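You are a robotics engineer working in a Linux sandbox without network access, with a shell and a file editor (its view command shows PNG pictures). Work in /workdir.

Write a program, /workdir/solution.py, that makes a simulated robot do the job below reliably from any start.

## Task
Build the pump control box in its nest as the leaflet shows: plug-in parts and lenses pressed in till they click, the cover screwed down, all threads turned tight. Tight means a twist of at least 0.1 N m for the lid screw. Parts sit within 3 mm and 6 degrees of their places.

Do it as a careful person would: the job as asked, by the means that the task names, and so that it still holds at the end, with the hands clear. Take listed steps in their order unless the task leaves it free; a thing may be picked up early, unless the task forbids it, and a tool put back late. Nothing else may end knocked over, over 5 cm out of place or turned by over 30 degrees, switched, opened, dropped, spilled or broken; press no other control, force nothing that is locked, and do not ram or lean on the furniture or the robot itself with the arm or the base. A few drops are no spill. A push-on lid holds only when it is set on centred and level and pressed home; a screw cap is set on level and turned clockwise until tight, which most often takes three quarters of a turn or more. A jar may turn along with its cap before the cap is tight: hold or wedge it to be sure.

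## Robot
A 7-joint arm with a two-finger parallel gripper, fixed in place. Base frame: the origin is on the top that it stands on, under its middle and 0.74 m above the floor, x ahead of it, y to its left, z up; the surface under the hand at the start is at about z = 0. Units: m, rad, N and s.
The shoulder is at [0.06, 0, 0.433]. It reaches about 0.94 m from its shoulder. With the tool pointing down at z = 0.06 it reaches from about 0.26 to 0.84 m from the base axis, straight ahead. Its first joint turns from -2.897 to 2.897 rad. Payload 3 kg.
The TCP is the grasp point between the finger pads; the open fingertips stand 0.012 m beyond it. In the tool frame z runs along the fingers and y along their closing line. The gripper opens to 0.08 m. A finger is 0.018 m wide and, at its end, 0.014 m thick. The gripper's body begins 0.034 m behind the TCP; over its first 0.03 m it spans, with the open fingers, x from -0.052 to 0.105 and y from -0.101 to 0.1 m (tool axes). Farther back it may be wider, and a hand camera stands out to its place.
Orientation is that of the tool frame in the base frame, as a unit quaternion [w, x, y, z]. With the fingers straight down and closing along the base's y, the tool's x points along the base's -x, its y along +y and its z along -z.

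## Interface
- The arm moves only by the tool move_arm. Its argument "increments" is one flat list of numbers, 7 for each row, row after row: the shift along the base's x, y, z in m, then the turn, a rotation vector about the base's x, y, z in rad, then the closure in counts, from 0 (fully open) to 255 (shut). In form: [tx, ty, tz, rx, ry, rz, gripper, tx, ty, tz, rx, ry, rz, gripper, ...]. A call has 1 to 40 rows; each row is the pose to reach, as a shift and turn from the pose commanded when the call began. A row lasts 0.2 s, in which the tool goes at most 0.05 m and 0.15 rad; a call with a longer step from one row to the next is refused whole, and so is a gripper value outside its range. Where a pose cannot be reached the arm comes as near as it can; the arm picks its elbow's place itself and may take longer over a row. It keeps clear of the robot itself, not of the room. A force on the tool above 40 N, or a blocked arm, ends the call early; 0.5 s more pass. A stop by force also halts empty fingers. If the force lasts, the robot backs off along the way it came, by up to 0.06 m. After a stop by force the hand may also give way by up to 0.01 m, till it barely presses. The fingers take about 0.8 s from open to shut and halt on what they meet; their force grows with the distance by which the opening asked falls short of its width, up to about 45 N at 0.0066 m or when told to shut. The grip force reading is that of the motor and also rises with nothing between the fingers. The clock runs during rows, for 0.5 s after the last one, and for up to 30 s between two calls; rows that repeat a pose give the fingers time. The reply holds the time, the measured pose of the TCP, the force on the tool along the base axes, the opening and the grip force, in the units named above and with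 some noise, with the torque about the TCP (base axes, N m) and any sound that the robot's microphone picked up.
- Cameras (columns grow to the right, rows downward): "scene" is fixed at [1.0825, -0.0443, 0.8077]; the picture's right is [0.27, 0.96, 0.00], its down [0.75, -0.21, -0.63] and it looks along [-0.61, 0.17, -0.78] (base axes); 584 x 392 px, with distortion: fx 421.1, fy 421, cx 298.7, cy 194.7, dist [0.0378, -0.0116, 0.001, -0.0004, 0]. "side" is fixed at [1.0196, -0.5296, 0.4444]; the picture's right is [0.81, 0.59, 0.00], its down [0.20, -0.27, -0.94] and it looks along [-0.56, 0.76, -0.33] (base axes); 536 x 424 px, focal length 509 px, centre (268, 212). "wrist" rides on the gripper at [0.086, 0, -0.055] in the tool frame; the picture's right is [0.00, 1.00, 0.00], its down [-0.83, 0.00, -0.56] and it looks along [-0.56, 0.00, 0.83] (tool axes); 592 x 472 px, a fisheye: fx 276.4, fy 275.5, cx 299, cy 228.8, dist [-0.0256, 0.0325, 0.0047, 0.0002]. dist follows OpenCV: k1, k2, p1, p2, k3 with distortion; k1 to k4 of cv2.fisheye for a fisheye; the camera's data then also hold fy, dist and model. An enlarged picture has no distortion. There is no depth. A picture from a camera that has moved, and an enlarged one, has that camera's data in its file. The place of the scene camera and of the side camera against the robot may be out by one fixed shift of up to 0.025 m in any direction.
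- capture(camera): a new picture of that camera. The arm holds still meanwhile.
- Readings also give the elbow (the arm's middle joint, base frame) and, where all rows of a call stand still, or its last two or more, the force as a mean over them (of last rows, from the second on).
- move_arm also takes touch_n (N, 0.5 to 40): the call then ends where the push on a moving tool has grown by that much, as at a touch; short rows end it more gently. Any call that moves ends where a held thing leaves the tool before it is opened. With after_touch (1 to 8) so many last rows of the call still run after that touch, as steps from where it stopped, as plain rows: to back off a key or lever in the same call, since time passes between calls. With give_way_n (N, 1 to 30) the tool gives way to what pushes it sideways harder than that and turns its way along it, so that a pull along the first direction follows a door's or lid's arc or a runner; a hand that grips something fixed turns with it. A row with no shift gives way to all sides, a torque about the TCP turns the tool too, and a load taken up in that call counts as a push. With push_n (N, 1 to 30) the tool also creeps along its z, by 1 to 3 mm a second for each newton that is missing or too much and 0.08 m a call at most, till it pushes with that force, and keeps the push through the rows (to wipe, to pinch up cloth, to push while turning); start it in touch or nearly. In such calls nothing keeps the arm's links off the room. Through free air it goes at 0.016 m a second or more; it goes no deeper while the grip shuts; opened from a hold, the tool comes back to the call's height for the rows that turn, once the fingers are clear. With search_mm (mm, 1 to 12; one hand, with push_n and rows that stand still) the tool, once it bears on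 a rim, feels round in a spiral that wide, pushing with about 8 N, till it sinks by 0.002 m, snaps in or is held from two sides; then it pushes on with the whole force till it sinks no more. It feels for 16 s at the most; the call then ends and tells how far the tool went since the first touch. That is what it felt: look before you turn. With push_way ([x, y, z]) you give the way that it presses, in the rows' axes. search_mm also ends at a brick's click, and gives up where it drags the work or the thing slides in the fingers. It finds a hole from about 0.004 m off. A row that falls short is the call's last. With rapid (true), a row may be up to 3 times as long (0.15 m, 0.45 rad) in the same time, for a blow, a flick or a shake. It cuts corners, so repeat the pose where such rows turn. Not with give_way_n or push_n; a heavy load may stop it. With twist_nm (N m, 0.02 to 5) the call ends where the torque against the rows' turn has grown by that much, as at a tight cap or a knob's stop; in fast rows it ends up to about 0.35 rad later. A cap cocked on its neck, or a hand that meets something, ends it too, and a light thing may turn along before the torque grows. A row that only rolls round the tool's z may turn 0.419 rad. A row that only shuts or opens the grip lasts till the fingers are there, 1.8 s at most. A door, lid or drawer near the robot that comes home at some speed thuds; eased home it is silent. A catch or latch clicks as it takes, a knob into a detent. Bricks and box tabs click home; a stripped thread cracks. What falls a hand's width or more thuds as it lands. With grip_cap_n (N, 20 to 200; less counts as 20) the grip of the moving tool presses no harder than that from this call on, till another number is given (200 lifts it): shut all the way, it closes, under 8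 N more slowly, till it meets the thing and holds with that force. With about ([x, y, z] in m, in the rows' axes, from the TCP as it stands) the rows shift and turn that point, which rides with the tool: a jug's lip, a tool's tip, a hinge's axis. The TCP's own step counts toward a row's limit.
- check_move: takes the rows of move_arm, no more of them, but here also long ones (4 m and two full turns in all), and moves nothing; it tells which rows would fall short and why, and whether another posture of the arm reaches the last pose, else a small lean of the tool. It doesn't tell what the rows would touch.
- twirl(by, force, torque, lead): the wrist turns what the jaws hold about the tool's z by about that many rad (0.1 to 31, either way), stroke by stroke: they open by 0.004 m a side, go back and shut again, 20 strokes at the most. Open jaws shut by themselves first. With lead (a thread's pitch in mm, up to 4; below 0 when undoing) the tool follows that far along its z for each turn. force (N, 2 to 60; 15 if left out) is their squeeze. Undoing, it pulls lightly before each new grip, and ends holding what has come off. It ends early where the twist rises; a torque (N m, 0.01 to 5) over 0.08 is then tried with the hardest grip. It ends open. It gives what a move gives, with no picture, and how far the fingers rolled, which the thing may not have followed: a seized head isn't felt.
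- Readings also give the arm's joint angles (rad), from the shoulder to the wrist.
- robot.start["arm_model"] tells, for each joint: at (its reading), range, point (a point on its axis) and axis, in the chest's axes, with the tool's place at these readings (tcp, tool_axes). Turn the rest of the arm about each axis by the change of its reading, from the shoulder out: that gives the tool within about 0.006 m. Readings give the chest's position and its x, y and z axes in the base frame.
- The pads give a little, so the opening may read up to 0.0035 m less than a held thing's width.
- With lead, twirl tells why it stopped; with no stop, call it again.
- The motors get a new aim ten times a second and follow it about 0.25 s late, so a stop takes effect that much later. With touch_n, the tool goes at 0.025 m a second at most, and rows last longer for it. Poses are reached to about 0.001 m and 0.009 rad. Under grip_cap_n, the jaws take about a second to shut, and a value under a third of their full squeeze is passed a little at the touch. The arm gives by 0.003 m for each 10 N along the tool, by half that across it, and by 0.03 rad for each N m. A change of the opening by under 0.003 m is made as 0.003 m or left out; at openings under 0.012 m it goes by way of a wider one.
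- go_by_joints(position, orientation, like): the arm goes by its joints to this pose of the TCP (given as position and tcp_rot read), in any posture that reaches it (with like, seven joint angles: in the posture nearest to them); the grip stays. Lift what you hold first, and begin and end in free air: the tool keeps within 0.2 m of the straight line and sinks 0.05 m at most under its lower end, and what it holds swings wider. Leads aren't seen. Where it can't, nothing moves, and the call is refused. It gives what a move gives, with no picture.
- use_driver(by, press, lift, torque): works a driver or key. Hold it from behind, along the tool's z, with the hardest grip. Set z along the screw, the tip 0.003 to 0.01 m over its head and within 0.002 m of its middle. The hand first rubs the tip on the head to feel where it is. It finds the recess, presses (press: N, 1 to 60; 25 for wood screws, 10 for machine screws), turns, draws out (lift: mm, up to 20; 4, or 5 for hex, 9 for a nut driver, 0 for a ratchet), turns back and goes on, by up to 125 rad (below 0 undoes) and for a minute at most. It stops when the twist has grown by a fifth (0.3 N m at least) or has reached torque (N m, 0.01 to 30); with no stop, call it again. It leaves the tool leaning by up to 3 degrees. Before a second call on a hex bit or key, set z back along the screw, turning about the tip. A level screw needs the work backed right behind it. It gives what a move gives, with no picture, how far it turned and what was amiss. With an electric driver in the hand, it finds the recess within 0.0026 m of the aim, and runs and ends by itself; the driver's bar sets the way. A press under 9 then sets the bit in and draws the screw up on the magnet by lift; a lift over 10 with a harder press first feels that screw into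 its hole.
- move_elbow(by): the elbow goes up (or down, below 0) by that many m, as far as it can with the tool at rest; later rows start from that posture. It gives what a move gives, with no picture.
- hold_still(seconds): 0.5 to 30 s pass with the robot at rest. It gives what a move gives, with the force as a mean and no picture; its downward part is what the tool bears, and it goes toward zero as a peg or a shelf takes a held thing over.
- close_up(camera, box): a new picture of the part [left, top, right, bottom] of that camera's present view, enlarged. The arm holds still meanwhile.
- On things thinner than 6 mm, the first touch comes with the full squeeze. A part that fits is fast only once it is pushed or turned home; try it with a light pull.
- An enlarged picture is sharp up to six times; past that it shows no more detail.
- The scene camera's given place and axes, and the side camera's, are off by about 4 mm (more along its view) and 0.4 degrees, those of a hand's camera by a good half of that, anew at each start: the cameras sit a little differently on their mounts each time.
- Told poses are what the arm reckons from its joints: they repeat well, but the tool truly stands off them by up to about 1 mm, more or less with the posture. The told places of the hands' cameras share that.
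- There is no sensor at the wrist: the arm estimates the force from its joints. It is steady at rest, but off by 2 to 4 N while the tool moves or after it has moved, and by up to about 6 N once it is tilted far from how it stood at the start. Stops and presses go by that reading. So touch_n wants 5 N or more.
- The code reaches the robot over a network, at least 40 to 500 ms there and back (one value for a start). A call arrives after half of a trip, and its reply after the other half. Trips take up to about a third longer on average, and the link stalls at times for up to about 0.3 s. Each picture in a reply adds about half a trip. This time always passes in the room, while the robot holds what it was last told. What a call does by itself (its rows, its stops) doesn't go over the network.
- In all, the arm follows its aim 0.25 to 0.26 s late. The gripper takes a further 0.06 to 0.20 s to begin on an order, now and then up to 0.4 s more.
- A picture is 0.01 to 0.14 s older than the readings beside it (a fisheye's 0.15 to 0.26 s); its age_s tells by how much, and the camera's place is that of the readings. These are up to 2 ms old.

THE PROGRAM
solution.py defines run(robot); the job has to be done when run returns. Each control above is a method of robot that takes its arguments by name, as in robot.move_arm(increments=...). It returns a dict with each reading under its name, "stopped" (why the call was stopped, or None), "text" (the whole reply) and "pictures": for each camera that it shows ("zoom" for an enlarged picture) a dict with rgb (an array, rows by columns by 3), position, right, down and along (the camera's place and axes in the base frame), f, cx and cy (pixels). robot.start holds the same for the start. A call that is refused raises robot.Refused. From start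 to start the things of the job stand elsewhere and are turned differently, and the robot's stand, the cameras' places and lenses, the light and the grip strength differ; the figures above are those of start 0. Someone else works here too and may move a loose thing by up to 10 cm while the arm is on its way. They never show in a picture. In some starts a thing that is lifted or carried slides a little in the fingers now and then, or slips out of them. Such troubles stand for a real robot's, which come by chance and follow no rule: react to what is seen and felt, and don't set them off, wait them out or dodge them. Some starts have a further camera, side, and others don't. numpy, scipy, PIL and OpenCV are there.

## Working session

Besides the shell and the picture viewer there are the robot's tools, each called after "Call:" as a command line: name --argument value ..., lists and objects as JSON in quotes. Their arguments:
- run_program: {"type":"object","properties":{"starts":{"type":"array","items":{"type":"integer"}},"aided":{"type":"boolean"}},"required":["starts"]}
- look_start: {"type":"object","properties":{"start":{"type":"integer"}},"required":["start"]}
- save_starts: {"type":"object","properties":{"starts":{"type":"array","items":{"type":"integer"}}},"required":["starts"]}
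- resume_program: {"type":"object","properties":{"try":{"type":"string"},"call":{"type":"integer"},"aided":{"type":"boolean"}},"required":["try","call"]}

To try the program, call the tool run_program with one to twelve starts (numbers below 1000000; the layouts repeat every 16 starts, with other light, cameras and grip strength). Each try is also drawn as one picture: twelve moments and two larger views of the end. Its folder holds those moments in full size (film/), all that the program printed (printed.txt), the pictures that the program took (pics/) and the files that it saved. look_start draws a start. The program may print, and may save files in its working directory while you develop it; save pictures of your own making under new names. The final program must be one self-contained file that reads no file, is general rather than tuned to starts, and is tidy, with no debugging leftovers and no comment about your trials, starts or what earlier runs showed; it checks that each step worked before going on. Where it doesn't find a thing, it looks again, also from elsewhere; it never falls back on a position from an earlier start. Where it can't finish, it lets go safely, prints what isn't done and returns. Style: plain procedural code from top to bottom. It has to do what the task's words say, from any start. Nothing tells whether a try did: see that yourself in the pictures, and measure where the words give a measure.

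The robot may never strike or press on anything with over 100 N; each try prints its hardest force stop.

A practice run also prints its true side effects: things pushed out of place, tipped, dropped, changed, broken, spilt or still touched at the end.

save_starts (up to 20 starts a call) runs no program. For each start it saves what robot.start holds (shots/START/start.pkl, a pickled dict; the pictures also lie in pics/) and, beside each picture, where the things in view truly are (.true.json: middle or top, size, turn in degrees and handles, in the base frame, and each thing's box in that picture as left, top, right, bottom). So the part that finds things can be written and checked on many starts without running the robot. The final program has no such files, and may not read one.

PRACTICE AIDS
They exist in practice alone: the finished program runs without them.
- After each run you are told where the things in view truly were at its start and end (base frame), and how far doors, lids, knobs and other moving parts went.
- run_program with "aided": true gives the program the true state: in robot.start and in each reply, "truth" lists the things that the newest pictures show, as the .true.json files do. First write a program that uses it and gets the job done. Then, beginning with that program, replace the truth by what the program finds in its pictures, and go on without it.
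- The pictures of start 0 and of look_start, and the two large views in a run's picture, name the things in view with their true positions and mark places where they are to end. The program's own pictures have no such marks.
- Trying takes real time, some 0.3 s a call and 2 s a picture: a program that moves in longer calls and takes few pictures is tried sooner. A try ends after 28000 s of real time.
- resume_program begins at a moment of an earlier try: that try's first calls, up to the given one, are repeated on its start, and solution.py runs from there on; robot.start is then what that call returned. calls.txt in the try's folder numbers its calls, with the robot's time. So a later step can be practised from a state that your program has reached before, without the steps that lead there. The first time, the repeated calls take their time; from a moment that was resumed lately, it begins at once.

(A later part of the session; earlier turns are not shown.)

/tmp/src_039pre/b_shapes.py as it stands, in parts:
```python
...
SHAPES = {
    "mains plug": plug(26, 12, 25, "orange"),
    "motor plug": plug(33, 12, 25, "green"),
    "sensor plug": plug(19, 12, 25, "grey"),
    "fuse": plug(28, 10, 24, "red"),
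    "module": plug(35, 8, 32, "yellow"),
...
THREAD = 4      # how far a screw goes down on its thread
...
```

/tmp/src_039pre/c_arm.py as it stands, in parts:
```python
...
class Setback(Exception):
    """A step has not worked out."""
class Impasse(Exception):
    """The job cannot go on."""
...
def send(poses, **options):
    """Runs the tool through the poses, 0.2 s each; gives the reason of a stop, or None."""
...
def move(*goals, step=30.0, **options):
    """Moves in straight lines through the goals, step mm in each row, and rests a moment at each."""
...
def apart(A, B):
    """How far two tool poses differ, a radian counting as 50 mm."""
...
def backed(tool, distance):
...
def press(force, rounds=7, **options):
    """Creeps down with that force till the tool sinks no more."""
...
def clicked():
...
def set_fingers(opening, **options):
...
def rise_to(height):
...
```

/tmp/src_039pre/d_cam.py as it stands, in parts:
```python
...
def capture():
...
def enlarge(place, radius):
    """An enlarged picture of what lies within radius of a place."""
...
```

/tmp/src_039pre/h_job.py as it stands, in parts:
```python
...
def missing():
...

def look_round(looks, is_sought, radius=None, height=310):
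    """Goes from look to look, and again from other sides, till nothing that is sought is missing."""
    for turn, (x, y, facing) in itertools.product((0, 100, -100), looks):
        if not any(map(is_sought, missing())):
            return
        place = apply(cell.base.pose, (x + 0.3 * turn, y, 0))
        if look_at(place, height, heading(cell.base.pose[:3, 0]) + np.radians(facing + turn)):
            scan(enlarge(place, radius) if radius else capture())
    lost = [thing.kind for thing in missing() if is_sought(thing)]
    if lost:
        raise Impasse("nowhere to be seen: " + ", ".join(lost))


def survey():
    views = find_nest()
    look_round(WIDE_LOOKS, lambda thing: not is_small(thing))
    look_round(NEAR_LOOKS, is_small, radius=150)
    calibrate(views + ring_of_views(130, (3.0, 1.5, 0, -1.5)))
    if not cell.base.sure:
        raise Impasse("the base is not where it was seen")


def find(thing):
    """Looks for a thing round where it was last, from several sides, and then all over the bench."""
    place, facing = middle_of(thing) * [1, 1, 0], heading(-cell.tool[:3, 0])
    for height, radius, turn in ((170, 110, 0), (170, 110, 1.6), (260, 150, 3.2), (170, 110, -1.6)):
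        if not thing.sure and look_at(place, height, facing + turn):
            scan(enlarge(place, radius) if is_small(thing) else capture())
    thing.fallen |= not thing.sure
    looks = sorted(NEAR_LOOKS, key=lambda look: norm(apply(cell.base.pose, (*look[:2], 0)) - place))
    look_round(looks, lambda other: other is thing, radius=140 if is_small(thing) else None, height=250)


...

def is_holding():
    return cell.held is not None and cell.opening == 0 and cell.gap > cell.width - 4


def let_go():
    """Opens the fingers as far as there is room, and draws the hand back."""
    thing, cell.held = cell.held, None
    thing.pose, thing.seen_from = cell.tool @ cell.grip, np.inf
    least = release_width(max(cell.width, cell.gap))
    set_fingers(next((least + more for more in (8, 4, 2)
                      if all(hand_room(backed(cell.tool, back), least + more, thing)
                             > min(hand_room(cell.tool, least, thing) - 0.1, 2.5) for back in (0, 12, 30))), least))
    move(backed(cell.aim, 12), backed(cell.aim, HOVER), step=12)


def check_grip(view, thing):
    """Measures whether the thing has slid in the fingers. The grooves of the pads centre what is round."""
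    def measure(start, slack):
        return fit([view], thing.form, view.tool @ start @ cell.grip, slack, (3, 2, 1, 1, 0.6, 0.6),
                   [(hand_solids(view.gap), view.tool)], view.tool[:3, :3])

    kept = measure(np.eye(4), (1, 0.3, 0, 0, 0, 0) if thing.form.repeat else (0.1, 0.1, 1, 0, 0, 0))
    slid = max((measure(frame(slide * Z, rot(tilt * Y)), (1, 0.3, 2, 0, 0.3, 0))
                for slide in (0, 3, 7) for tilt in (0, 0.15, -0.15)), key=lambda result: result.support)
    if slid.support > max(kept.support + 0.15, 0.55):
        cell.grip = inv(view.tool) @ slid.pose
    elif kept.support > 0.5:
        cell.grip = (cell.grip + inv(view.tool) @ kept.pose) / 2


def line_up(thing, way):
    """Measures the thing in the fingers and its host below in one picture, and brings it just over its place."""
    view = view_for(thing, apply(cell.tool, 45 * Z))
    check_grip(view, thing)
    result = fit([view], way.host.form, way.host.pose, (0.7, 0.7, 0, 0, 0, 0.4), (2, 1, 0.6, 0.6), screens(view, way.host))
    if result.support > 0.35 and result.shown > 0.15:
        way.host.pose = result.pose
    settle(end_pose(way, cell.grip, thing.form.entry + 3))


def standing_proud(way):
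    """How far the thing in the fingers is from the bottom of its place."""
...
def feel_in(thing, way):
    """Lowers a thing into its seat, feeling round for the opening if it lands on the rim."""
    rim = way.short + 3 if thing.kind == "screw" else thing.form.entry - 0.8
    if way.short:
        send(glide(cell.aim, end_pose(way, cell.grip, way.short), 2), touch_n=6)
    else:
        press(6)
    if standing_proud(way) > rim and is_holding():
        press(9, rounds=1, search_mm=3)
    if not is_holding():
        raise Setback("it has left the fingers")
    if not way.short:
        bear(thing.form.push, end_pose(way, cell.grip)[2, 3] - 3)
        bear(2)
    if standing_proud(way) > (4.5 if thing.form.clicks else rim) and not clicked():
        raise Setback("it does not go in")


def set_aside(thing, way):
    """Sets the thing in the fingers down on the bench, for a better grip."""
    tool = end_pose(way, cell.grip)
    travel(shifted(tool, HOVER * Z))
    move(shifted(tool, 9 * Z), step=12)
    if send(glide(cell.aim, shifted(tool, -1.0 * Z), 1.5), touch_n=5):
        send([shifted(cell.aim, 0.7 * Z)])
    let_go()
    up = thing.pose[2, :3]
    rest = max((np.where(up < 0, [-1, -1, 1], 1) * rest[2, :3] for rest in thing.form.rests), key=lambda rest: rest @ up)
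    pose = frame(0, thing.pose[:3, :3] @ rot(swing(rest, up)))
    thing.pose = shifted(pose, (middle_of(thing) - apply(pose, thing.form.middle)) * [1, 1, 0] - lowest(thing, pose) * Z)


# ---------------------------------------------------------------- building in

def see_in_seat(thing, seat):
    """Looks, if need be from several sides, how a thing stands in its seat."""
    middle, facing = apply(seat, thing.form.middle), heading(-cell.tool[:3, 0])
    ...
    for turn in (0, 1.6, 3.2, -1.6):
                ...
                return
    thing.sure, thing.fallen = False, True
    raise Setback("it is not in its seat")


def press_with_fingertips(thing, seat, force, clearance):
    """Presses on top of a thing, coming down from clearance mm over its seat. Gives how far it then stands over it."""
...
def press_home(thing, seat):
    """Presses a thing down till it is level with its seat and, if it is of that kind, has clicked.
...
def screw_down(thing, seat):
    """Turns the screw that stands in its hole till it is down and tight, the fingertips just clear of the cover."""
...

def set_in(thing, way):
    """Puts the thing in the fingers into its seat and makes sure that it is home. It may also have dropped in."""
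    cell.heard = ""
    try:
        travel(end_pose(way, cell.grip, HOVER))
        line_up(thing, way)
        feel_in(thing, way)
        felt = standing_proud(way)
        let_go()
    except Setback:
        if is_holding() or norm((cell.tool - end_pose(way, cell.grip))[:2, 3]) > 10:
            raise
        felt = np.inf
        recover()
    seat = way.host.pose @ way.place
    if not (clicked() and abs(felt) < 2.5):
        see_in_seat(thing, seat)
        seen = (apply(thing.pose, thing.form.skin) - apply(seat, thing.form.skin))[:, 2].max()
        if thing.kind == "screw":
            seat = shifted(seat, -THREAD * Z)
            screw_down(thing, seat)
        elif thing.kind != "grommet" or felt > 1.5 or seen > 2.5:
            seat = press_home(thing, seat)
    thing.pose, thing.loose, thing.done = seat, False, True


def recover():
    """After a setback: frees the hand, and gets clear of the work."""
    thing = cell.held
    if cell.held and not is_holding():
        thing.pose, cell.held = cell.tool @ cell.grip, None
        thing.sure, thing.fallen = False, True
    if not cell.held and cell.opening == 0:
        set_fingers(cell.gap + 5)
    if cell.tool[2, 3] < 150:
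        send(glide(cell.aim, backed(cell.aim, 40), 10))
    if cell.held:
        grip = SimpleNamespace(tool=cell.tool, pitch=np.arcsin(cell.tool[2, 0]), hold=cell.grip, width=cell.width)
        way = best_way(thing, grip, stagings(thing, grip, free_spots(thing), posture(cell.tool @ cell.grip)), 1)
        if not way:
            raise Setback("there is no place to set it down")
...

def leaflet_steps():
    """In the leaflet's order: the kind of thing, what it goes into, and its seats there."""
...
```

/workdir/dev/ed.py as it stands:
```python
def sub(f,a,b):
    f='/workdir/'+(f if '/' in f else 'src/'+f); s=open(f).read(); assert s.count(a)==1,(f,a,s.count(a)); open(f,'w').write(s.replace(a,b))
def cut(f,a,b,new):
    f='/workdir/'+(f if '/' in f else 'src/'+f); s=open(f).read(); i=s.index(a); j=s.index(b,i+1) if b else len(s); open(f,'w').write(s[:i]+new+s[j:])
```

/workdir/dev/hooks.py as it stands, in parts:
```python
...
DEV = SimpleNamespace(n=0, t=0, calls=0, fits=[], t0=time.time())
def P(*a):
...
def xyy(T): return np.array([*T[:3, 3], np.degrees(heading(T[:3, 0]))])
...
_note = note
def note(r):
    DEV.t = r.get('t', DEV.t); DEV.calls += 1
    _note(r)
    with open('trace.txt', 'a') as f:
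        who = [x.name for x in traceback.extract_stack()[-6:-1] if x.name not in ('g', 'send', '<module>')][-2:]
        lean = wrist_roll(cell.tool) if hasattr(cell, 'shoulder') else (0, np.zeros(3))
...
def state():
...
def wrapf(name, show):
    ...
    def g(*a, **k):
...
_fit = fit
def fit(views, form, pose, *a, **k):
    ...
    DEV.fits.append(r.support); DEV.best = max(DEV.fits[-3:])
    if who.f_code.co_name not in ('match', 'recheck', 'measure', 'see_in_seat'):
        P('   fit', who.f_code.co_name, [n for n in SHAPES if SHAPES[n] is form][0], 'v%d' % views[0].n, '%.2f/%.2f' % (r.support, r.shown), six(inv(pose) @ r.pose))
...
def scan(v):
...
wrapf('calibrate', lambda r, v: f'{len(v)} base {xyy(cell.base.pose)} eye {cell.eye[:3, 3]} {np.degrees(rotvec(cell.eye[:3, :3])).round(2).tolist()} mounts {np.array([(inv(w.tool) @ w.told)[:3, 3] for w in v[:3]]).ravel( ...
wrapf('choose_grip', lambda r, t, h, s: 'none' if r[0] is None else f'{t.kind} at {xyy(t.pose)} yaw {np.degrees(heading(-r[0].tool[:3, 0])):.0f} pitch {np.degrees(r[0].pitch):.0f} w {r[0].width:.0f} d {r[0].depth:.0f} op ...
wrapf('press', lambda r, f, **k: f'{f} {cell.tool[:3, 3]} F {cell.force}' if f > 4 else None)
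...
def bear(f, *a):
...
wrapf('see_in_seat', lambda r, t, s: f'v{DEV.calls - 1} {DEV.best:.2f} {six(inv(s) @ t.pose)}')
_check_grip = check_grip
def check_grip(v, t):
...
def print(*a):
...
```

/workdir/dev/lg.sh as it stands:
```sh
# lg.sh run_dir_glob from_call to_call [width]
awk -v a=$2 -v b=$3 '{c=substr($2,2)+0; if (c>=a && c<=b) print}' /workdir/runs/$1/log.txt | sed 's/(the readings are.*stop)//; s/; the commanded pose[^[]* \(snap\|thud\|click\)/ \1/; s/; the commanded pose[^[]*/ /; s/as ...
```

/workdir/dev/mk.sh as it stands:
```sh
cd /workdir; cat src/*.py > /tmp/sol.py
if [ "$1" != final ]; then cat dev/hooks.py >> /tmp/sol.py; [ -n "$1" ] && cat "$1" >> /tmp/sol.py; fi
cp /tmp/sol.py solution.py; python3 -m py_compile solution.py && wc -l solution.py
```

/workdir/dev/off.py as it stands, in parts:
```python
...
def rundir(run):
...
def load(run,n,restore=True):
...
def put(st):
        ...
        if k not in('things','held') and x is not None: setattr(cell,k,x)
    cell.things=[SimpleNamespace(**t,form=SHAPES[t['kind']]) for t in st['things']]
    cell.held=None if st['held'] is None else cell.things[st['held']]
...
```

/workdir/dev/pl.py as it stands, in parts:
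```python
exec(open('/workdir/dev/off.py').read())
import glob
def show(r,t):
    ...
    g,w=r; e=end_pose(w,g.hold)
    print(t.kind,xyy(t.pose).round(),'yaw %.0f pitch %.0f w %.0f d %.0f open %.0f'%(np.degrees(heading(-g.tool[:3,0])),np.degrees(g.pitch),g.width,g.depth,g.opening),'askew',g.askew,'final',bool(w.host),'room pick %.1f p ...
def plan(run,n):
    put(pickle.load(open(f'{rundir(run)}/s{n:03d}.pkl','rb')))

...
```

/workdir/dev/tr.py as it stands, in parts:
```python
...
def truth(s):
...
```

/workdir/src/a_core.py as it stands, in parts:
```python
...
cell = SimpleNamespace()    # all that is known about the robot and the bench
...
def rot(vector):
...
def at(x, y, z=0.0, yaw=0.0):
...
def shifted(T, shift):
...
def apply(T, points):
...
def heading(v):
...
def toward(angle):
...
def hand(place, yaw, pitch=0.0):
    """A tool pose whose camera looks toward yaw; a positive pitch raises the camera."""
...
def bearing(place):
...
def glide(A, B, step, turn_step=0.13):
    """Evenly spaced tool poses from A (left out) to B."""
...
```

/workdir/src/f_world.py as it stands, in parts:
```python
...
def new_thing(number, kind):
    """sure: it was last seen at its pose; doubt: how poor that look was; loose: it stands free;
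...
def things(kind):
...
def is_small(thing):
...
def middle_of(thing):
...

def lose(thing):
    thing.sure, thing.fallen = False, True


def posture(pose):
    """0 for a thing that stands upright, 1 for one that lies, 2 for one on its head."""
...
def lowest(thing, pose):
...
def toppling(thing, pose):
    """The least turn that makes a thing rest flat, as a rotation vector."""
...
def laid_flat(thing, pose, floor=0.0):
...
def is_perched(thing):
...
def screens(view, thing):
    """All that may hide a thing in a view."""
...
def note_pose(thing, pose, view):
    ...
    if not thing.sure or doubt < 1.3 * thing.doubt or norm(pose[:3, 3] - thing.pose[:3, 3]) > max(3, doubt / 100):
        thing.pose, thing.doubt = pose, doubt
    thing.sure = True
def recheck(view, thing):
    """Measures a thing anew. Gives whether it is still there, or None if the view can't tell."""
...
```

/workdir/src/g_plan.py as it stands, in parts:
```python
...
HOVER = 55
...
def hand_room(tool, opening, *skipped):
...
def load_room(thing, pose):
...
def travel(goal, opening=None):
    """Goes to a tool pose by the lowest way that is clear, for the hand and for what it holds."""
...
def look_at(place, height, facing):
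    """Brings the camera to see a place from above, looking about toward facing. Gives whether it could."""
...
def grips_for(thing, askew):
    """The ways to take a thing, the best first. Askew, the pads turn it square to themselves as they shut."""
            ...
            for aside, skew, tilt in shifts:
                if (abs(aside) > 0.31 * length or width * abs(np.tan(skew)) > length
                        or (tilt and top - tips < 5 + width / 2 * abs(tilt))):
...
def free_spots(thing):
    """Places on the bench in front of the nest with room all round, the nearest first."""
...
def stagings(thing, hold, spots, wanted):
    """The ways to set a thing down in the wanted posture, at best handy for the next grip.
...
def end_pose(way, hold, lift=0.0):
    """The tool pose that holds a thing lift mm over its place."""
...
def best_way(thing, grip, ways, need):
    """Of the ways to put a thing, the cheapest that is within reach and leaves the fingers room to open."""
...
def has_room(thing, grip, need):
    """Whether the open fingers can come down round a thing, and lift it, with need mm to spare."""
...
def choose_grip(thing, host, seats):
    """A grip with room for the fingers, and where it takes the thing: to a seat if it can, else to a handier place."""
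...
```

```bash
cd /workdir; cat > /tmp/ed2.py <<'EOF'
exec(open('/workdir/dev/ed.py').read())
cut('h_job.py','def find(thing)','def is_holding','''def examine(thing, place):
    """Looks at a place from several sides. Unless the thing stands there upright, it counts as fallen."""
    facing, views = heading(-cell.tool[:3, 0]), []
    for height, radius, turn in ((170, 110, 0), (170, 110, 1.6), (230, 150, 3.2), (170, 110, -1.6)):
        if (thing.fallen or not thing.sure) and look_at(place, height + 70 * (not is_small(thing)), facing + turn):
            views.append(enlarge(place, radius + 90 * (not is_small(thing))))
            scan(views[-1])
    thing.fallen |= not thing.sure
    if thing.fallen and views:
        make_out(views, thing, place)


def find(thing):
    """Looks for a thing round where it was last, and then farther and farther over the bench."""
    last = middle_of(thing) * [1, 1, 0]
    places = apply(cell.base.pose, list(itertools.product(range(-540, 541, 180), (-180, 0, 180, 330), (0,))))
    for place in [last, *sorted(places, key=lambda place: norm(place - last))]:
        examine(thing, place)
        if thing.sure:
            return
    raise Impasse(f"the {thing.kind} is nowhere to be seen")


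# ---------------------------------------------------------------- taking and putting

def view_for(thing, place):
    return enlarge(place, 85) if is_small(thing) else capture()


def drag_free(thing):
    """Bears on a thing that is hemmed in with the shut fingertips, and draws it to where there is more room."""
    points = apply(thing.pose, thing.form.skin)
    top, options = points[points[:, 2] > points[:, 2].max() - 1].mean(0), []
    for way in np.arange(12) * np.pi / 6:
        shift = (20 if is_small(thing) else 45) * toward(way)
        gain = sum(load_room(thing, shifted(thing.pose, shift + lift * Z)) for lift in (3, 12, 40))
        for yaw, pitch in itertools.product(np.arange(8) * np.pi / 4, (0, 0.3, -0.3)):
            tool = backed(hand(top + 9 * abs(np.sin(pitch)) * Z, yaw, pitch), 12)
            poses = [shifted(tool, 40 * Z), tool, shifted(tool, shift)]
            room = min(hand_room(T, 0, thing) for T in poses) if max(map(strain, poses)) < 0 else 0
            if room > 1.5:
                options.append((10 * abs(pitch) - min(room, 8) - gain, len(options), poses, shift))
    if not options:
        raise Setback("there is no room to take it")
    _, _, (above, tool, _), shift = min(options)
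    travel(above, 0)
    move(shifted(tool, 6 * Z), step=3, touch_n=8)
    press(8)
    send(glide(cell.aim, shifted(cell.aim, shift), 3), push_n=10, push_way=[0, 0, -1])
    rise_to(above[2, 3])
    thing.pose = shifted(thing.pose, shift)
    lose(thing)


def take(thing, host, seats):
    """Picks a thing up after a last look at it. Gives where it is to go."""
    looked_from = None
    for _ in range(8):
        if not thing.sure:
            find(thing)
        grip, way = choose_grip(thing, host, seats)
        if grip is None:
            drag_free(thing)
            continue
        above = backed(grip.tool, HOVER)
        thing.spoilt.append(grip.tool)
        if looked_from is not None and apart(looked_from, above) < 25:
            break
        if above[2, 0] < -0.2 and thing.doubt > 300 and look_at(middle_of(thing), 110, heading(-above[:3, 0])):
            scan(view_for(thing, middle_of(thing)))
        travel(above, grip.opening)
        thing.spoilt.pop()
        view, looked_from = view_for(thing, middle_of(thing)), above
        scan(view)
        thing.sure = thing.sure and (thing.loose or recheck(view, thing) is not False)
    else:
        raise Setback("no grip holds good")
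    cell.opening = grip.opening
    move(above, step=10)
    move(grip.tool, step=3, touch_n=8)
    if apart(cell.tool, grip.tool) > 3.5:
        raise Setback("the hand does not reach it")
    miss = apply(inv(grip.tool), cell.tool[:3, 3])
    set_fingers(0, grip_cap_n=thing.form.squeeze)
    if not -4 < cell.gap - grip.width < 2:
        raise Setback("the fingers have not found it")
    thing.spoilt.pop()
    if lowest(thing, thing.pose) < 1 and not is_perched(thing):
        thing.stood = thing.pose
    cell.held, cell.grip, cell.width, thing.loose = thing, shifted(grip.hold, -miss * [1, 0, 1]), grip.width, True
    move(above, step=12)
    return way


''')
sub('h_job.py','thing.pose, thing.seen_from =','thing.pose, thing.doubt =')
cut('h_job.py','def check_grip','def line_up','''def check_grip(view, thing):
    """Measures whether the thing has slid down in the fingers. The grooves of the pads centre what is round."""
    def measure(slide, slack):
        return fit([view], thing.form, shifted(view.tool @ cell.grip, -slide * Z), slack, (3, 2, 1, 1, 0.6, 0.6),
                   axes=rot(heading(view.tool[:3, 0]) * Z))

    kept = measure(0, (1, 0.3, 0, 0, 0, 0) if thing.form.repeat else (0.1, 0.1, 1, 0, 0, 0))
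    slid = max((measure(slide, (1, 0.3, 2, 0, 0 if is_small(thing) else 1, 0)) for slide in (0, 3, 7)),
               key=lambda result: result.support)
    sunk = (view.tool @ cell.grip - slid.pose)[2, 3] > 1.5
    if slid.support > max(kept.support + 0.15, 0.55) and (sunk or not is_small(thing)):
        cell.grip = inv(view.tool) @ slid.pose
    elif kept.support > 0.5:
        cell.grip = (cell.grip + inv(view.tool) @ kept.pose) / 2


''')
cut('h_job.py','''    if standing_proud(way) > rim and is_holding():''','def set_aside','''    for again in (False, True):
        if (again or standing_proud(way) > rim) and is_holding():
            press(9, rounds=1, search_mm=3)
        if not is_holding():
            raise Setback("it has left the fingers")
        if not way.short:
            bear(thing.form.push, end_pose(way, cell.grip)[2, 3] - 3)
            bear(2)
        if clicked() or standing_proud(way) < (4.5 if thing.form.clicks else rim):
            return
    raise Setback("it does not go in")


''')
cut('h_job.py','''    up = thing.pose[2, :3]
    rest = max(''','''

# ---------------------------------------------------------------- building in''','''    thing.pose = laid_flat(thing, thing.pose)
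    lose(thing)
''')
sub('h_job.py','''    thing.sure, thing.fallen = False, True
    raise Setback("it is not in its seat")


def press_with''','''    lose(thing)
    raise Setback("it is not in its seat")


def press_with''')
sub('h_job.py','''            thing.sure, thing.fallen = False, True
            raise Setback("it is not in its seat")''','''            lose(thing)
            raise Setback("it is not in its seat")''')
cut('h_job.py','def set_in','def leaflet_steps','''def set_in(thing, way):
    """Puts the thing in the fingers into its seat, where it may also drop. Gives how far over it the thing was felt."""
    try:
        travel(end_pose(way, cell.grip, HOVER))
        line_up(thing, way)
        feel_in(thing, way)
        felt = standing_proud(way)
        let_go()
        return felt
    except Setback:
        if is_holding() or norm((cell.tool - end_pose(way, cell.grip))[:2, 3]) > 10:
            raise
        recover()
        return np.inf


def make_fast(thing, seat, felt):
    """Makes sure that a thing in its seat is home."""
    if not (clicked() and abs(felt) < 2.5):
        see_in_seat(thing, seat)
        seen = (apply(thing.pose, thing.form.skin) - apply(seat, thing.form.skin))[:, 2].max()
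        if thing.kind == "screw":
            seat = shifted(seat, -THREAD * Z)
            screw_down(thing, seat)
        elif thing.kind != "grommet" or felt > 1.5 or seen > 2.5:
            seat = press_home(thing, seat)
    thing.pose, thing.sure, thing.loose, thing.done = seat, True, False, True


def way_fallen_into(thing, host, seats):
    """The seat that a thing has dropped into, if any."""
    for seat, turn in itertools.product(seats, (0, thing.form.repeat)):
        off = inv(host.pose @ seat @ at(0, 0, 0, turn)) @ thing.pose
        if norm(off[:2, 3]) < 2.5 and off[2, 3] < thing.form.entry and off[2, 2] > 0.98 and (off[0, 0] > 0.99 or not thing.form.repeat):
            return SimpleNamespace(host=host, seat=seat, place=seat @ at(0, 0, 0, turn))
    return None


def recover():
    """After a setback: gets clear of the work and frees the hand. What sticks fast is left where it is."""
    thing = cell.held
    if thing and not is_holding():
        thing.pose, cell.held = cell.tool @ cell.grip, None
        lose(thing)
    if not cell.held and cell.opening == 0:
        set_fingers(cell.gap + 5)
    if not cell.held:
        send(glide(cell.aim, backed(cell.aim, 40 * (cell.tool[2, 3] < 150)), 10))
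    elif send(glide(cell.aim, shifted(cell.aim, 20 * Z), 2), touch_n=12) and is_holding():
        bear(0)
        let_go()
        lose(thing)
    else:
        grip = SimpleNamespace(tool=cell.tool, hold=cell.grip, width=cell.width)
        way = best_way(thing, grip, stagings(thing, cell.grip, free_spots(thing), posture(cell.tool @ cell.grip)), 1)
        if not way:
            raise Setback("there is no place to set it down")
        set_aside(thing, way)


def build_in(kind, host, seats):
    """Builds one thing of a kind into one of the free seats, which is then struck off."""
    thing = min((thing for thing in things(kind) if not thing.done),
                key=lambda thing: norm((thing.pose - host.pose @ seats[0])[:3, 3]))
    hindered = False
    for _ in range(16):
        try:
            if hindered:
                recover()
            hindered, way, felt, cell.heard = False, None, np.inf, ""
            if not thing.sure:
                find(thing)
                way = way_fallen_into(thing, host, seats)
            if not way:
                way = take(thing, host, seats)
                if not way.host:
                    set_aside(thing, way)
                    continue
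                felt = set_in(thing, way)
            make_fast(thing, host.pose @ way.place, felt)
            seats[:] = [seat for seat in seats if seat is not way.seat]
            return
        except Setback as trouble:
            print(f"{kind}: {trouble}")
            hindered = True
            if thing.loose and thing is not cell.held:
                lose(thing)
    raise Impasse(f"the {kind} cannot be built in")


''')
cut('h_job.py','def look_round','def survey','''def look_round(looks, is_sought, radius=None):
    """Goes from look to look, and again from other sides, till nothing that is sought is missing."""
    for turn, (x, y, facing) in itertools.product((0, 100, -100), looks):
        if not any(map(is_sought, missing())):
            return
        place = apply(cell.base.pose, (x + 0.3 * turn, y, 0))
        if look_at(place, 310, heading(cell.base.pose[:3, 0]) + np.radians(facing + turn)):
            scan(enlarge(place, radius) if radius else capture())
    lost = [thing.kind for thing in missing() if is_sought(thing)]
    if lost:
        raise Impasse("nowhere to be seen: " + ", ".join(lost))


''')
sub('dev/hooks.py','''pitch {np.degrees(r[0].pitch):.0f} w {r[0].width:.0f} d {r[0].depth:.0f} open {r[0].opening:.0f} askew {r[0].askew} final {bool(r[1].host)} short {r[1].short}')''',
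 '''pitch {np.degrees(np.arcsin(r[0].tool[2, 0])):.0f} side {np.degrees(np.arcsin(r[0].tool[2, 1])):.0f} w {r[0].width:.0f} d {r[0].depth:.0f} open {r[0].opening:.0f} askew {r[0].rough} final {bool(r[1].host)} short {r[1].short} P{posture(t.pose)}>{posture(r[1].place)}')''')
sub('dev/hooks.py','''('match', 'recheck', 'measure', 'see_in_seat')''','''('match', 'recheck', 'measure', 'see_in_seat', 'match_in_space', 'make_out', '<listcomp>')''')
sub('dev/hooks.py','''_check_grip = check_grip''','''def truth_of(t):
    names = {'grommet': 'cable grommet', 'board': 'control board', 'cover': 'control box cover', 'fuse': 'fuse carrier', 'relay': 'motor relay', 'module': 'program module', 'capacitor': 'plug-in capacitor', 'green lens': 'green lamp lens', 'red lens': 'red lamp lens', 'screw': 'lid screw'}
    return [np.round(1000 * np.array(x.get('centre', x.get('top'))), 1).tolist() for x in DEV.truth if x['name'] == names.get(t.kind, t.kind)]
DEV.truth = []
_make_out = make_out
def make_out(vs, t, p):
    pickle.dump((state(), [v.n for v in vs], t.number, p, truth_of(t)), open('m%03d.pkl' % (DEV.calls - 1), 'wb'))
    t0 = time.process_time(); _make_out(vs, t, p)
    s = _fit(vs, t.form, t.pose, (0.01,) * 6, (0.6,), screens(vs[0], t)) if t.sure else None
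    P('make_out', t.kind, [v.n for v in vs], 'at', p.round(), *((middle_of(t), 'P%d tilt %.0f' % (posture(t.pose), np.degrees(norm(toppling(t, t.pose)))), '%.2f/%.2f' % (s.support, s.shown)) if t.sure else ('NONE',)), 'true', truth_of(t), '(%.0fs)' % (time.process_time() - t0))
wrapf('drag_free', lambda r, t: f'{xyy(t.pose)}')
_check_grip = check_grip''')
sub('dev/hooks.py','''    _note(r)
''','''    _note(r)
    if r.get('truth') and r.get('pictures'): DEV.truth = r['truth']
''')
sub('dev/pl.py','np.degrees(g.pitch)','np.degrees(np.arcsin(g.tool[2,0]))')
sub('dev/pl.py','g.askew','g.rough')
sub('dev/off.py','''cell.things=[SimpleNamespace(**t,form=SHAPES[t['kind']]) for t in st['things']]''','''cell.things=[SimpleNamespace(**{**vars(new_thing(t['number'],t['kind'])),**t}) for t in st['things']]''')
EOF
python3 /tmp/ed2.py; sh dev/mk.sh; python3 - <<'EOF'
import pickle,glob
t=pickle.load(open(sorted(glob.glob('/workdir/data/*/truth.pkl'))[0],'rb')); print(type(t), t[:3] if isinstance(t,list) else list(t)[:5])
EOF
grep -n "truth" dev/*.py | head; cat /tmp/e1.py | head -40
```

```text
1792 solution.py
<class 'tuple'> [array([[  1.,   0.,   0., 450.],
       [  0.,   1.,   0., 265.],
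       [  0.,   0.,   1.,   0.],
       [  0.,   0.,   0.,   1.]]), [{'name': 'cable grommet', 'centre': [0.391, 0.08, 0.009], 'size': [0.026, 0.011, 0.018], 'yaw': -12.0, 'tilt': 0, 'foot_top_z': [0.0, 0.018]}, {'name': 'cable grommet', 'centre': [0.252, 0.163, 0.009], 'size': [0.026, 0.011, 0.018], 'yaw': 11.0, 'tilt': 0, 'foot_top_z': [0.0, 0.018]}, {'name': 'cable grommet', 'centre': [0.177, 0.058, 0.009], 'size': [0.026, 0.011, 0.018], 'yaw': 27.0, 'tilt': 0, 'foot_top_z': [0.0, 0.018]}, {'name': 'control board', 'centre': [0.207, 0.342, 0.014], 'size': [0.15, 0.114, 0.028], 'yaw': -4.0, 'tilt': 0, 'foot_top_z': [0.0, 0.028]}, {'name': 'control box cover', 'centre': [-0.039, 0.327, 0.029], 'size': [0.2, 0.152, 0.058], 'yaw': 10.0, 'tilt': 0, 'foot_top_z': [0.0, 0.058]}, {'name': 'mains plug', 'centre': [0.649, 0.135, 0.013], 'size': [0.026, 0.012, 0.025], 'yaw': 36.0, 'tilt': 0, 'foot_top_z': [0.0, 0.025]}, {'name': 'motor plug', 'centre': [0.575, 0.079, 0.013], 'size': [0.033, 0.012, 0.025], 'yaw': 10.0, 'tilt': 0, 'foot_top_z': [0.0, 0.025]}, {'name': 'sensor plug', 'centre': [0.754, 0.242, 0.013], 'size': [0.019, 0.012, 0.025], 'yaw': 25.0, 'tilt': 0, 'foot_top_z': [0.0, 0.025]}, {'name': 'fuse carrier', 'centre': [0.792, 0.14, 0.012], 'size': [0.028, 0.01, 0.024], 'yaw': 3.0, 'tilt': 0, 'foot_top_z': [0.0, 0.024]}, {'name': 'fuse carrier', 'centre': [0.86, 0.191, 0.012], 'size': [0.028, 0.01, 0.024], 'yaw': -24.0, 'tilt': 0, 'foot_top_z': [0.0, 0.024]}, {'name': 'motor relay', 'centre': [0.637, 0.234, 0.018], 'size': [0.029, 0.017, 0.036], 'yaw': 24.0, 'tilt': 0, 'foot_top_z': [0.0, 0.036]}, {'name': 'program module', 'centre': [0.576, 0.142, 0.016], 'size': [0.035, 0.008, 0.032], 'yaw': -30.0, 'tilt': 0, 'foot_top_z': [0.0, 0.032]}, {'name': 'plug-in capacitor',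 'centre': [0.727, 0.13, 0.022], 'size': [0.028, 0.028, 0.043], 'yaw': -1.0, 'tilt': 0, 'foot_top_z': [0.0, 0.043]}, {'name': 'green lamp lens', 'centre': [0.625, 0.3, 0.014], 'size': [0.017, 0.017, 0.02], 'yaw': 0.0, 'tilt': 0, 'foot_top_z': [0.004, 0.024]}, {'name': 'red lamp lens', 'centre': [0.67, 0.3, 0.014], 'size': [0.017, 0.017, 0.02], 'yaw': 0.0, 'tilt': 0, 'foot_top_z': [0.004, 0.024]}, {'name': 'lid screw', 'centre': [0.715, 0.3, 0.016], 'size': [0.011, 0.011, 0.024], 'yaw': 0.0, 'tilt': 0, 'foot_top_z': [0.004, 0.028]}]]
dev/base.py:45:    p = dict(r['pictures'][cam]); p['tcp']=S['p'].copy(); p['R']=S['R'].copy(); p['truth']=r.get('truth')
dev/base.py:57:    print(name, box, r['text'][:200], {k:(v.shape if k=='rgb' else v) for k,v in p.items() if k not in ('truth','R')})
dev/base.py:95:KN=('position','tcp_rot','contact_force','ft_torque','finger_gap','grasp_force','joint angles','elbow','chest position','chest axes','t','text','pictures','stopped','truth')
dev/collect.py:6:    for t in r.get('truth') or []: TR[(t['name'],tuple(t['centre']))]=t
dev/collect.py:34:    pickle.dump((B,list(TR.values())),open('truth.pkl','wb'))
dev/e8.py:2:    L=[t for t in S['truth'] if t['name']==name]; t=L[i]
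dev/e8.py:7:    init(robot); S['truth']=robot.start['truth']
dev/hooks.py:15:    if r.get('truth') and r.get('pictures'): DEV.truth = r['truth']
dev/hooks.py:68:def truth_of(t):
dev/hooks.py:70:    return [np.round(1000 * np.array(x.get('centre', x.get('top'))), 1).tolist() for x in DEV.truth if x['name'] == names.get(t.kind, t.kind)]
_st2 = leaflet_steps
def leaflet_steps(): return _st2()[:1]
def survey():
    t = [t for t in things('grommet') if posture(t.pose) == 1][0]
    t.pose = at(392.3, 112.1, 5.5, np.radians(108.6)) @ frame(0, rot(np.pi / 2 * X)); cell.opening = 40
```

```bash
cd /workdir; cat > /tmp/ed3.py <<'EOF'
exec(open('/workdir/dev/ed.py').read())
sub('h_job.py','''    if not cell.held:
        send(glide(cell.aim, backed(cell.aim, 40 * (cell.tool[2, 3] < 150)), 10))
    elif send(glide(cell.aim, shifted(cell.aim, 20 * Z), 2), touch_n=12) and is_holding():
        bear(0)
        let_go()
        lose(thing)
    else:
        grip = SimpleNamespace(tool=cell.tool, hold=cell.grip, width=cell.width)
        way = best_way(thing, grip, stagings(thing, cell.grip, free_spots(thing), posture(cell.tool @ cell.grip)), 1)
        if not way:
            raise Setback("there is no place to set it down")
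        set_aside(thing, way)
''','''    if not cell.held:
        send(glide(cell.aim, backed(cell.aim, 40 * (cell.tool[2, 3] < 150)), 10))
        return
    lodged = load_room(thing, cell.tool @ cell.grip) < 1
    if lodged and send(glide(cell.aim, shifted(cell.aim, 20 * Z), 2), touch_n=12) and is_holding():
        bear(0)
        let_go()
        lose(thing)
        return
    grip, now = SimpleNamespace(tool=cell.tool, hold=cell.grip, width=cell.width), posture(cell.tool @ cell.grip)
    ways = (best_way(thing, grip, stagings(thing, cell.grip, free_spots(thing), wanted), 1) for wanted in (now, 1, 0, 2))
    way = next(filter(None, ways), None)
    if not way:
        raise Setback("there is no place to set it down")
    set_aside(thing, way)
''')
EOF
python3 /tmp/ed3.py; cat > /tmp/t1.py <<'EOF'
exec(open('/workdir/dev/pl.py').read())
import re
for run in sys.argv[1:]:
    log=open(rundir(run)+'/log.txt').read().split('\n')
    for f in sorted(glob.glob(rundir(run)+'/s*.pkl')):
        n=int(f[-7:-4]); plan(run,n)
        print('     old', [l for l in log if f' c{n+1} choose_grip' in l][0].split('choose_grip')[1][:110])
EOF
timeout 550 python3 /tmp/t1.py 38_46 2>&1 | cut -c1-150 | awk '{printf "%s%s", $0, (NR%3==1?" ":"\n")}' | sed 's/askew False//; s/final True//; s/  */ /g'
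```

```text
grommet [ 240. -147. 0. 148.] yaw 148 pitch -10 w 11 d 12 open 23 room pick 13.3 put 4.4 put yaw 135 [ 2.2 -0. 17.7] 0.1s
 old grommet at [ 240.1 -146.5 0. 148.3] yaw 148 pitch -10 w 11 d 12 open 23 short 0 
grommet [357. 94. 0. 168.] yaw 168 pitch 0 w 11 d 8 open 23 room pick 4.5 put 5.9 put yaw 135 [-0. 0. 22.] 0.1s
 old grommet at [357.4 93.8 0. 167.6] yaw 168 pitch 0 w 11 d 8 open 23 short 0 
grommet [218. 47. 0. 124.] yaw 34 pitch 28 w 26 d 12 open 38 final False room pick 5.3 put 5.7 put yaw -41 [-6. 0. 15.6] 0.3s
 old grommet at [217.9 46.8 0. 124.4] yaw 34 pitch 28 w 26 d 12 open 38 final False short 0 
board [246. 140. -0. -42.] yaw 48 pitch 10 w 28 d 14 open 40 room pick 5.9 put 7.9 put yaw 45 [-7.7 -0. 24.9] 0.1s
 old board at [245.8 139.5 -0. -42.4] yaw 48 pitch 10 w 28 d 14 open 40 short 0 
relay [ 377. -212. 0. 115.] yaw -65 pitch 0 w 17 d 14 open 29 room pick 26.4 put 13.0 put yaw -45 [-0. 0. 34.] 0.2s
 old relay at [ 377.3 -211.6 0. 115. ] yaw -65 pitch 0 w 17 d 14 open 29 short 0 
capacitor [ 535. -345. 0. -2.] yaw -77 pitch 0 w 28 d 14 open 40 room pick 27.6 put 19.3 put yaw -45 [ 0. -0. 41.] 0.3s
 old capacitor at [ 534.7 -344.7 0. -1.8] yaw -75 pitch 0 w 28 d 14 open 40 short 0 
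module [ 538. -216. 0. 160.] yaw -20 pitch 0 w 8 d 14 open 20 room pick 4.3 put 9.0 put yaw -45 [-4. 0. 30.] 0.2s
 old module at [ 538.3 -215.8 0. 160.2] yaw -20 pitch 0 w 8 d 14 open 20 short 0 
fuse [ 664. -300. 0. 103.] yaw -77 pitch -20 w 10 d 7 open 22 room pick 5.0 put 4.9 put yaw 135 [-0.4 0. 30.3] 0.6s
 old fuse at [ 663.7 -299.7 0. 103.2] yaw -77 pitch -20 w 10 d 7 open 22 short 0 
fuse [ 711. -419. 0. 145.] yaw 55 pitch -10 w 28 d 10 open 42 askew True final False room pick 4.3 put 30.0 put yaw 48 [ 3.4 -0. 25.6] 3.3s
 old fuse at [ 711.3 -419.1 0. 145.1] yaw 55 pitch -10 w 28 d 10 open 42 askew True final False short 0 (7.1s
sensor plug [ 481. -311. 0. -55.] yaw -55 pitch 0 w 12 d 10 open 24 room pick 24.6 put 6.0 put yaw -45 [-0. 0. 27.] 0.2s
 old sensor plug at [ 481.1 -311.3 0. -54.7] yaw -55 pitch 0 w 12 d 10 open 24 short 0
motor plug [ 555. -179. 0. 125.] yaw 35 pitch 20 w 33 d 7 open 45 room pick 6.6 put 4.3 put yaw 45 [-7.6 0. 28.4] 0.7s
 old motor plug at [ 555.1 -179.4 0. 124.6] yaw 35 pitch 20 w 33 d 7 open 45 short 0 
mains plug [ 490. -252. 0. 146.] yaw -34 pitch 0 w 12 d 10 open 24 room pick 30.0 put 6.0 put yaw -45 [-0. -0. 27.] 0.2s
 old mains plug at [ 490. -251.8 0. 145.9] yaw -34 pitch 0 w 12 d 10 open 24 short 0 
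cover [138. 329. 0. -59.] yaw 121 pitch 20 w 37 d 13 open 49 room pick 30.0 put 21.0 put yaw 135 [-17.8 -0. 53.4] 0.1s
 old cover at [137.6 329.2 0. -59.1] yaw 121 pitch 20 w 37 d 13 open 49 short 0 
screw [ 650. -225. 4. -45.] yaw 105 pitch 0 w 11 d 4 open 23 room pick 6.0 put 4.4 put yaw 120 [ 0. -0. 32.4] 0.1s
 old screw at [ 650.2 -225.2 4. -44.7] yaw 105 pitch 0 w 11 d 4 open 23 short 0 
screw [ 682. -257. 4. -45.] yaw 165 pitch 0 w 11 d 4 open 23 room pick 8.2 put 4.4 put yaw 165 [-0. 0. 32.4] 0.1s
 old screw at [ 682.1 -256.9 4. -44.7] yaw 165 pitch 0 w 11 d 4 open 23 short 0 
green lens [ 586. -162. 4. -45.] yaw 150 pitch 0 w 17 d 9 open 24 room pick 3.8 put 1.8 put yaw 150 [-0. 0. 19.8] 0.4s
 old green lens at [ 586.2 -161.9 4. -44.7] yaw 150 pitch 0 w 17 d 9 open 24 short 0 
red lens [ 618. -194. 4. -45.] yaw 150 pitch 0 w 17 d 9 open 24 room pick 3.8 put 1.8 put yaw 150 [ 0. -0. 19.8] 1.0s
 old red lens at [ 618.2 -193.5 4. -44.7] yaw 150 pitch 0 w 17 d 9 open 24 short 0 
```

```bash
cd /workdir; cat > /tmp/t2.py <<'EOF'
exec(open('/workdir/dev/pl.py').read())
rng=np.random.default_rng(int(sys.argv[1])); T0=time.time()
files=[f for r in ('38_46','38_42','38_43','38_35','38_47','38_39','38_44') for f in sorted(glob.glob(rundir(r)+'/s*.pkl'))]
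while time.time()-T0<float(sys.argv[2]):
    f=files[rng.integers(len(files))]; put(pickle.load(open(f,'rb')))
    for k,h,seats in leaflet_steps():
        seats=[s for s in seats if not any(t.done and norm((t.pose - h.pose @ s)[:3, 3]) < 10 for t in things(k))]
        if seats: break
    t=min((t for t in things(k) if not t.done),key=lambda t:norm((t.pose-h.pose@seats[0])[:3,3]))
    if not is_small(t): continue
    rests=t.form.rests[1:]; rest=rests[rng.integers(len(rests))]
    for _ in range(50):
        p=at(*(t.pose[:2,3]+rng.normal(0,45,2)),0,rng.uniform(0,6.28))@rest
        if load_room(t,p)>0: break
    t.pose=p; t.fallen=True; t.loose=True; o=[]; t0=time.time(); ok=False
    for step in range(6):
        g,w=choose_grip(t,h,seats)
        if g is None: o.append('NONE'); break
        e=end_pose(w,g.hold); cell.tool=e
        o.append('P%d%s w%.0f %.0f>%.0f'%(posture(t.pose),'a' if g.rough else '',g.width,np.degrees(np.arcsin(g.tool[2,0])),np.degrees(np.arcsin(e[2,0]))))
        if w.host: ok=True; break
        t.pose=laid_flat(t,w.place)
    print('ok  ' if ok else 'FAIL',f[-16:-4],k,p[:2,3].round(),' | '.join(o),'%.0fs'%(time.time()-t0),flush=True)
EOF
(OMP_NUM_THREADS=1 timeout 560 python3 /tmp/t2.py 1 400 > /tmp/o1.txt 2>&1 &) ; OMP_NUM_THREADS=1 timeout 560 python3 /tmp/t2.py 2 400 > /tmp/o2.txt 2>&1; sleep 20; cat /tmp/o1.txt /tmp/o2.txt | wc -l;  cat /tmp/o1.txt /tmp/o2.txt | sort -k3,3 | cut -c1-170 | head -90
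```

```text
58
ok   start35/s216 capacitor [818. 142.] P2 w28 -10>46 | P1 w28 -20>59 | P0 w28 0>0 2s
ok   start39/s182 capacitor [814. 182.] P1 w43 -10>-10 | P1 w28 -20>59 | P0 w28 0>0 5s
ok   start42/s198 capacitor [794. 341.] P1 w28 0>0 | P1 w28 -20>59 | P0 w28 0>0 4s
ok   start47/s203 capacitor [ 680. -347.] P2 w28 0>56 | P1 w28 0>0 | P1 w28 -20>59 | P0 w28 0>0 14s
FAIL start44/s259 fuse [868. 193.] NONE 0s
ok   start46/s268 fuse [ 658. -342.] P1 w24 -20>-20 | P1 w28 -34>50 | P0 w10 0>-0 6s
ok   start47/s256 fuse [ 658. -465.] P1 w24 0>0 | P1 w28 -34>50 | P0 w10 -0>0 6s
ok   start47/s275 fuse [ 636. -509.] P2 w10 28>-39 | P1 w10 -20>59 | P0 w28 34>34 11s
FAIL start35/s685 green lens [585. 263.] P2 w17 -20>47 | P1 w17 10>10 | P1 w17 0>0 | P1 w17 0>-0 | P1 w17 0>0 | P1 w17 0>0 55s
FAIL start46/s128 grommet [105. -36.] NONE 5s
ok   start35/s094 grommet [348.  89.] P1 w18 0>-0 | P1 w26 -28>51 | P0 w11 0>0 8s
ok   start35/s138 grommet [276. 178.] P1 w11 0>0 | P1 w11 -28>51 | P0 w11 0>0 6s
ok   start35/s138 grommet [293. 118.] P1 w18 10>10 | P1 w26 -28>51 | P0 w11 -0>0 6s
ok   start39/s055 grommet [399. 129.] P1 w11 0>0 | P1 w11 -28>51 | P0 w11 0>0 8s
ok   start42/s057 grommet [339. 146.] P1 w11 -28>51 | P0 w11 0>0 3s
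ok   start43/s056 grommet [299.  61.] P1 w18 10>10 | P1 w26 -28>51 | P0 w11 0>0 7s
ok   start44/s079 grommet [253.  98.] P1 w18 10>10 | P1 w26 -28>51 | P0 w11 -0>-0 7s
ok   start44/s100 grommet [198. 191.] P1 w11 45>45 | P1 w11 0>0 | P1 w11 45>-34 | P0 w11 0>-0 13s
ok   start44/s100 grommet [251. 124.] P1 w18 10>10 | P1 w26 -28>51 | P0 w11 -0>-0 6s
ok   start47/s119 grommet [210.  12.] P1 w11 45>-34 | P0 w11 0>-0 2s
ok   start47/s119 grommet [222.  -8.] P1 w18 28>28 | P1 w11 -28>51 | P0 w11 0>0 5s
ok   start42/s355 mains plug [555. 143.] P2 w12 -20>47 | P1 w12 -20>59 | P0 w12 0>0 2s
ok   start46/s391 mains plug [ 490. -280.] P1 w26 0>0 | P1 w26 -34>50 | P0 w12 -0>0 10s
ok   start46/s391 mains plug [ 547. -236.] P1 w26 -34>50 | P0 w12 0>-0 1s
ok   start39/s259 module [656. 240.] P2 w8 -20>47 | P1 w8 -20>59 | P0 w8 0>0 1s
ok   start39/s259 module [701. 152.] P2 w8 -10>57 | P1 w8 -20>59 | P0 w8 0>0 1s
ok   start43/s219 module [651. 147.] P1 w35 0>-0 | P1 w35 -34>56 | P0 w8 0>0 8s
ok   start46/s247 module [ 498. -237.] P1 w8 34>-45 | P0 w8 0>-0 3s
FAIL start44/s321 motor plug [643.  75.] P1 w25 0>0 | P1 w25 0>0 | P1 w25 0>0 | P1 w25 0>-0 | P1 w25 0>0 | P1 w25 0>-0 53s
ok   start35/s366 motor plug [717.  72.] P1 w12 -28>51 | P0 w12 0>0 1s
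ok   start46/s370 motor plug [ 532. -180.] P1 w25 0>-0 | P1 w33 -28>56 | P0 w12 0>-0 14s
ok   start46/s370 motor plug [ 544. -213.] P1 w25 0>0 | P1 w33 -34>50 | P0 w12 -0>0 13s
FAIL start35/s704 red lens [594. 231.] P2 w17 -20>47 | P1 w17 10>10 | P1 w17 0>0 | P1 w17 0>0 | P1 w17 0>-0 | P1 w17 0>-0 57s
FAIL start39/s685 red lens [624. 230.] P2 w17 -20>47 | P1 w17 10>10 | P1 w17 0>-0 | P1 w17 0>-0 | P1 w17 0>-0 | P1 w17 0>-0 60s
FAIL start39/s685 red lens [685. 343.] P1 w17 0>0 | P1 w17 0>0 | P1 w17 0>0 | P1 w17 0>0 | P1 w17 0>0 | P1 w17 0>0 60s
FAIL start39/s685 red lens [699. 339.] P2 w17 -20>47 | P1 w17 10>10 | P1 w17 0>-0 | P1 w17 0>0 | P1 w17 0>0 | P1 w17 0>0 57s
FAIL start43/s641 red lens [600. 179.] P1 w20 -10>-10 | P1 w20 0>0 | P1 w20 0>-0 | P1 w20 0>0 | P1 w20 0>0 | P1 w20 0>0 57s
FAIL start43/s641 red lens [645. 234.] P1 w20 0>-0 | P1 w20 0>-0 | P1 w20 0>-0 | P1 w20 0>0 | P1 w20 0>0 | P1 w20 0>-0 62s
FAIL start43/s641 red lens [655. 391.] P2 w17 -20>47 | P1 w17 10>10 | P1 w17 0>0 | P1 w17 0>0 | P1 w17 0>-0 | P1 w17 0>0 65s
ok   start35/s193 relay [622. 254.] P1 w29 0>0 | P1 w29 -20>59 | P0 w17 0>-0 4s
ok   start44/s170 relay [639. 132.] P2 w17 0>56 | P1 w17 0>0 | P1 w17 56>-34 10s
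ok   start44/s170 relay [653. 137.] P1 w29 0>0 | P1 w29 -20>59 | P0 w17 0>-0 13s
ok   start46/s193 relay [ 427. -189.] P1 w29 0>0 | P1 w29 -20>59 | P0 w17 0>-0 10s
ok   start47/s182 relay [ 683. -304.] P1 w17 -20>59 | P0 w17 0>0 0s
FAIL start39/s554 screw [832. 355.] NONE 0s
FAIL start42/s414 screw [696. 253.] NONE 2s
FAIL start44/s527 screw [737. 263.] NONE 2s
FAIL start47/s519 screw [ 801. -294.] NONE 1s
ok   start35/s565 screw [722. 379.] P2 w11 45>-11 | P1 w11 20>-63 7s
ok   start39/s444 screw [644. 245.] P2 w11 45>-11 | P1 w11 20>-63 9s
ok   start39/s444 screw [698. 356.] P1 w11 -20>63 0s
ok   start42/s414 screw [673. 265.] P1a w24 -2>0 | P1 w11 -20>63 4s
ok   start42/s414 screw [745. 410.] P2 w11 45>-11 | P1 w11 20>-63 10s
ok   start43/s506 screw [801. 249.] P2 w11 45>-11 | P1 w11 20>-63 2s
ok   start47/s519 screw [ 764. -400.] P1 w11 -20>63 1s
FAIL start35/s328 sensor plug [798. 252.] P1a w25 -20>-20 | P1 w25 0>-0 | P1 w25 0>-0 | P1 w25 0>0 | P1 w25 0>0 | P1 w25 0>0 36s
ok   start35/s328 sensor plug [783. 191.] P2 w12 -10>46 | P1 w12 -20>59 | P0 w12 0>0 2s
ok   start42/s311 sensor plug [668.  84.] P1 w12 -20>59 | P0 w12 0>0 3s
```

```bash
cd /workdir; cat > /tmp/ed4.py <<'EOF'
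exec(open('/workdir/dev/ed.py').read())
sub('g_plan.py','abs(aside) > 0.31 * length or','abs(aside) > 0.31 * length + 4.5 * (not upright) or')
EOF
python3 /tmp/ed4.py; cat > /tmp/t3.py <<'EOF'
exec(open('/workdir/dev/pl.py').read())
for run,n,kind,ri in (('38_44',321,'motor plug',1),('38_35',328,'sensor plug',1),('38_39',685,'red lens',1),('38_46',370,'motor plug',1)):
    put(pickle.load(open(f'{rundir(run)}/s{n:03d}.pkl','rb')))
    k,h,seats=[s for s in leaflet_steps() if s[0]==kind][0]; t=things(k)[0]; t.fallen=True
    spots=free_spots(t); o=[]
    for spot in spots:
        r=t.form.rests[ri]; p=at(*spot,bearing(spot))@at(0,0,0,-heading(r[:3,2]))@r; t.pose=p
        grips=grips_for(t,False); ok=None
        for g in grips:
            if abs(g.hold[1,2])<0.5 and abs(g.tool[2,0])>0.3 and has_room(t,g,1.5):
                w=best_way(t,g,stagings(t,g.hold,spots,0),0.6)
                if w: ok=g; break
        o.append('%s d%.0f r%.0f %s'%(spot[:2].round(),norm((spot-cell.shoulder)[:2]),hand_room(hand(spot+12*Z,bearing(spot),-0.5),40,t),'%.0f'%np.degrees(np.arcsin(ok.tool[2,0])) if ok else 'NO'))
    print(run,kind,'; '.join(o),flush=True)
EOF
timeout 570 python3 /tmp/t3.py
```

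```text
38_44 motor plug [520. 114.] d474 r-9 NO; [480.  70.] d425 r-9 -28; [480. 115.] d435 r-9 NO; [440.  70.] d386 r-9 45; [440. 115.] d397 r-9 -34; [400. 115.] d359 r-9 -28
38_35 sensor plug [600.  70.] d544 r-9 NO; [560. 115.] d512 r-9 NO; [560.  70.] d504 r-9 -34; [520. 115.] d474 r-9 NO; [520.  70.] d465 r-9 NO; [480. 115.] d435 r-9 -34; [480.  70.] d425 r-9 45; [440. 114.] d396 r-9 -34; [440.  69.] d386 r-9 -34; [400. 114.] d358 r-9 -28
38_39 red lens [600. 115.] d552 r-17 -28; [560. 116.] d513 r-19 -34; [520. 116.] d474 r-22 NO; [599.  70.] d544 r-9 -28; [559.  71.] d504 r-9 -28; [480. 116.] d435 r-22 NO; [519.  71.] d465 r-9 -28; [440. 116.] d397 r-22 NO; [479.  71.] d425 r-9 -28; [439.  71.] d386 r-9 -28; [400. 116.] d359 r-16 NO
38_46 motor plug [ 437. -273.] d465 r-8 -28; [ 465. -301.] d505 r-8 -34; [ 408. -244.] d426 r-8 -34; [ 494. -329.] d544 r-8 -34; [ 380. -216.] d386 r-8 NO; [ 405. -304.] d460 r-8 -34; [ 433. -333.] d500 r-8 -34; [ 377. -276.] d420 r-8 -34; [ 462. -361.] d540 r-8 -34; [ 348. -248.] d381 r-8 -34
```

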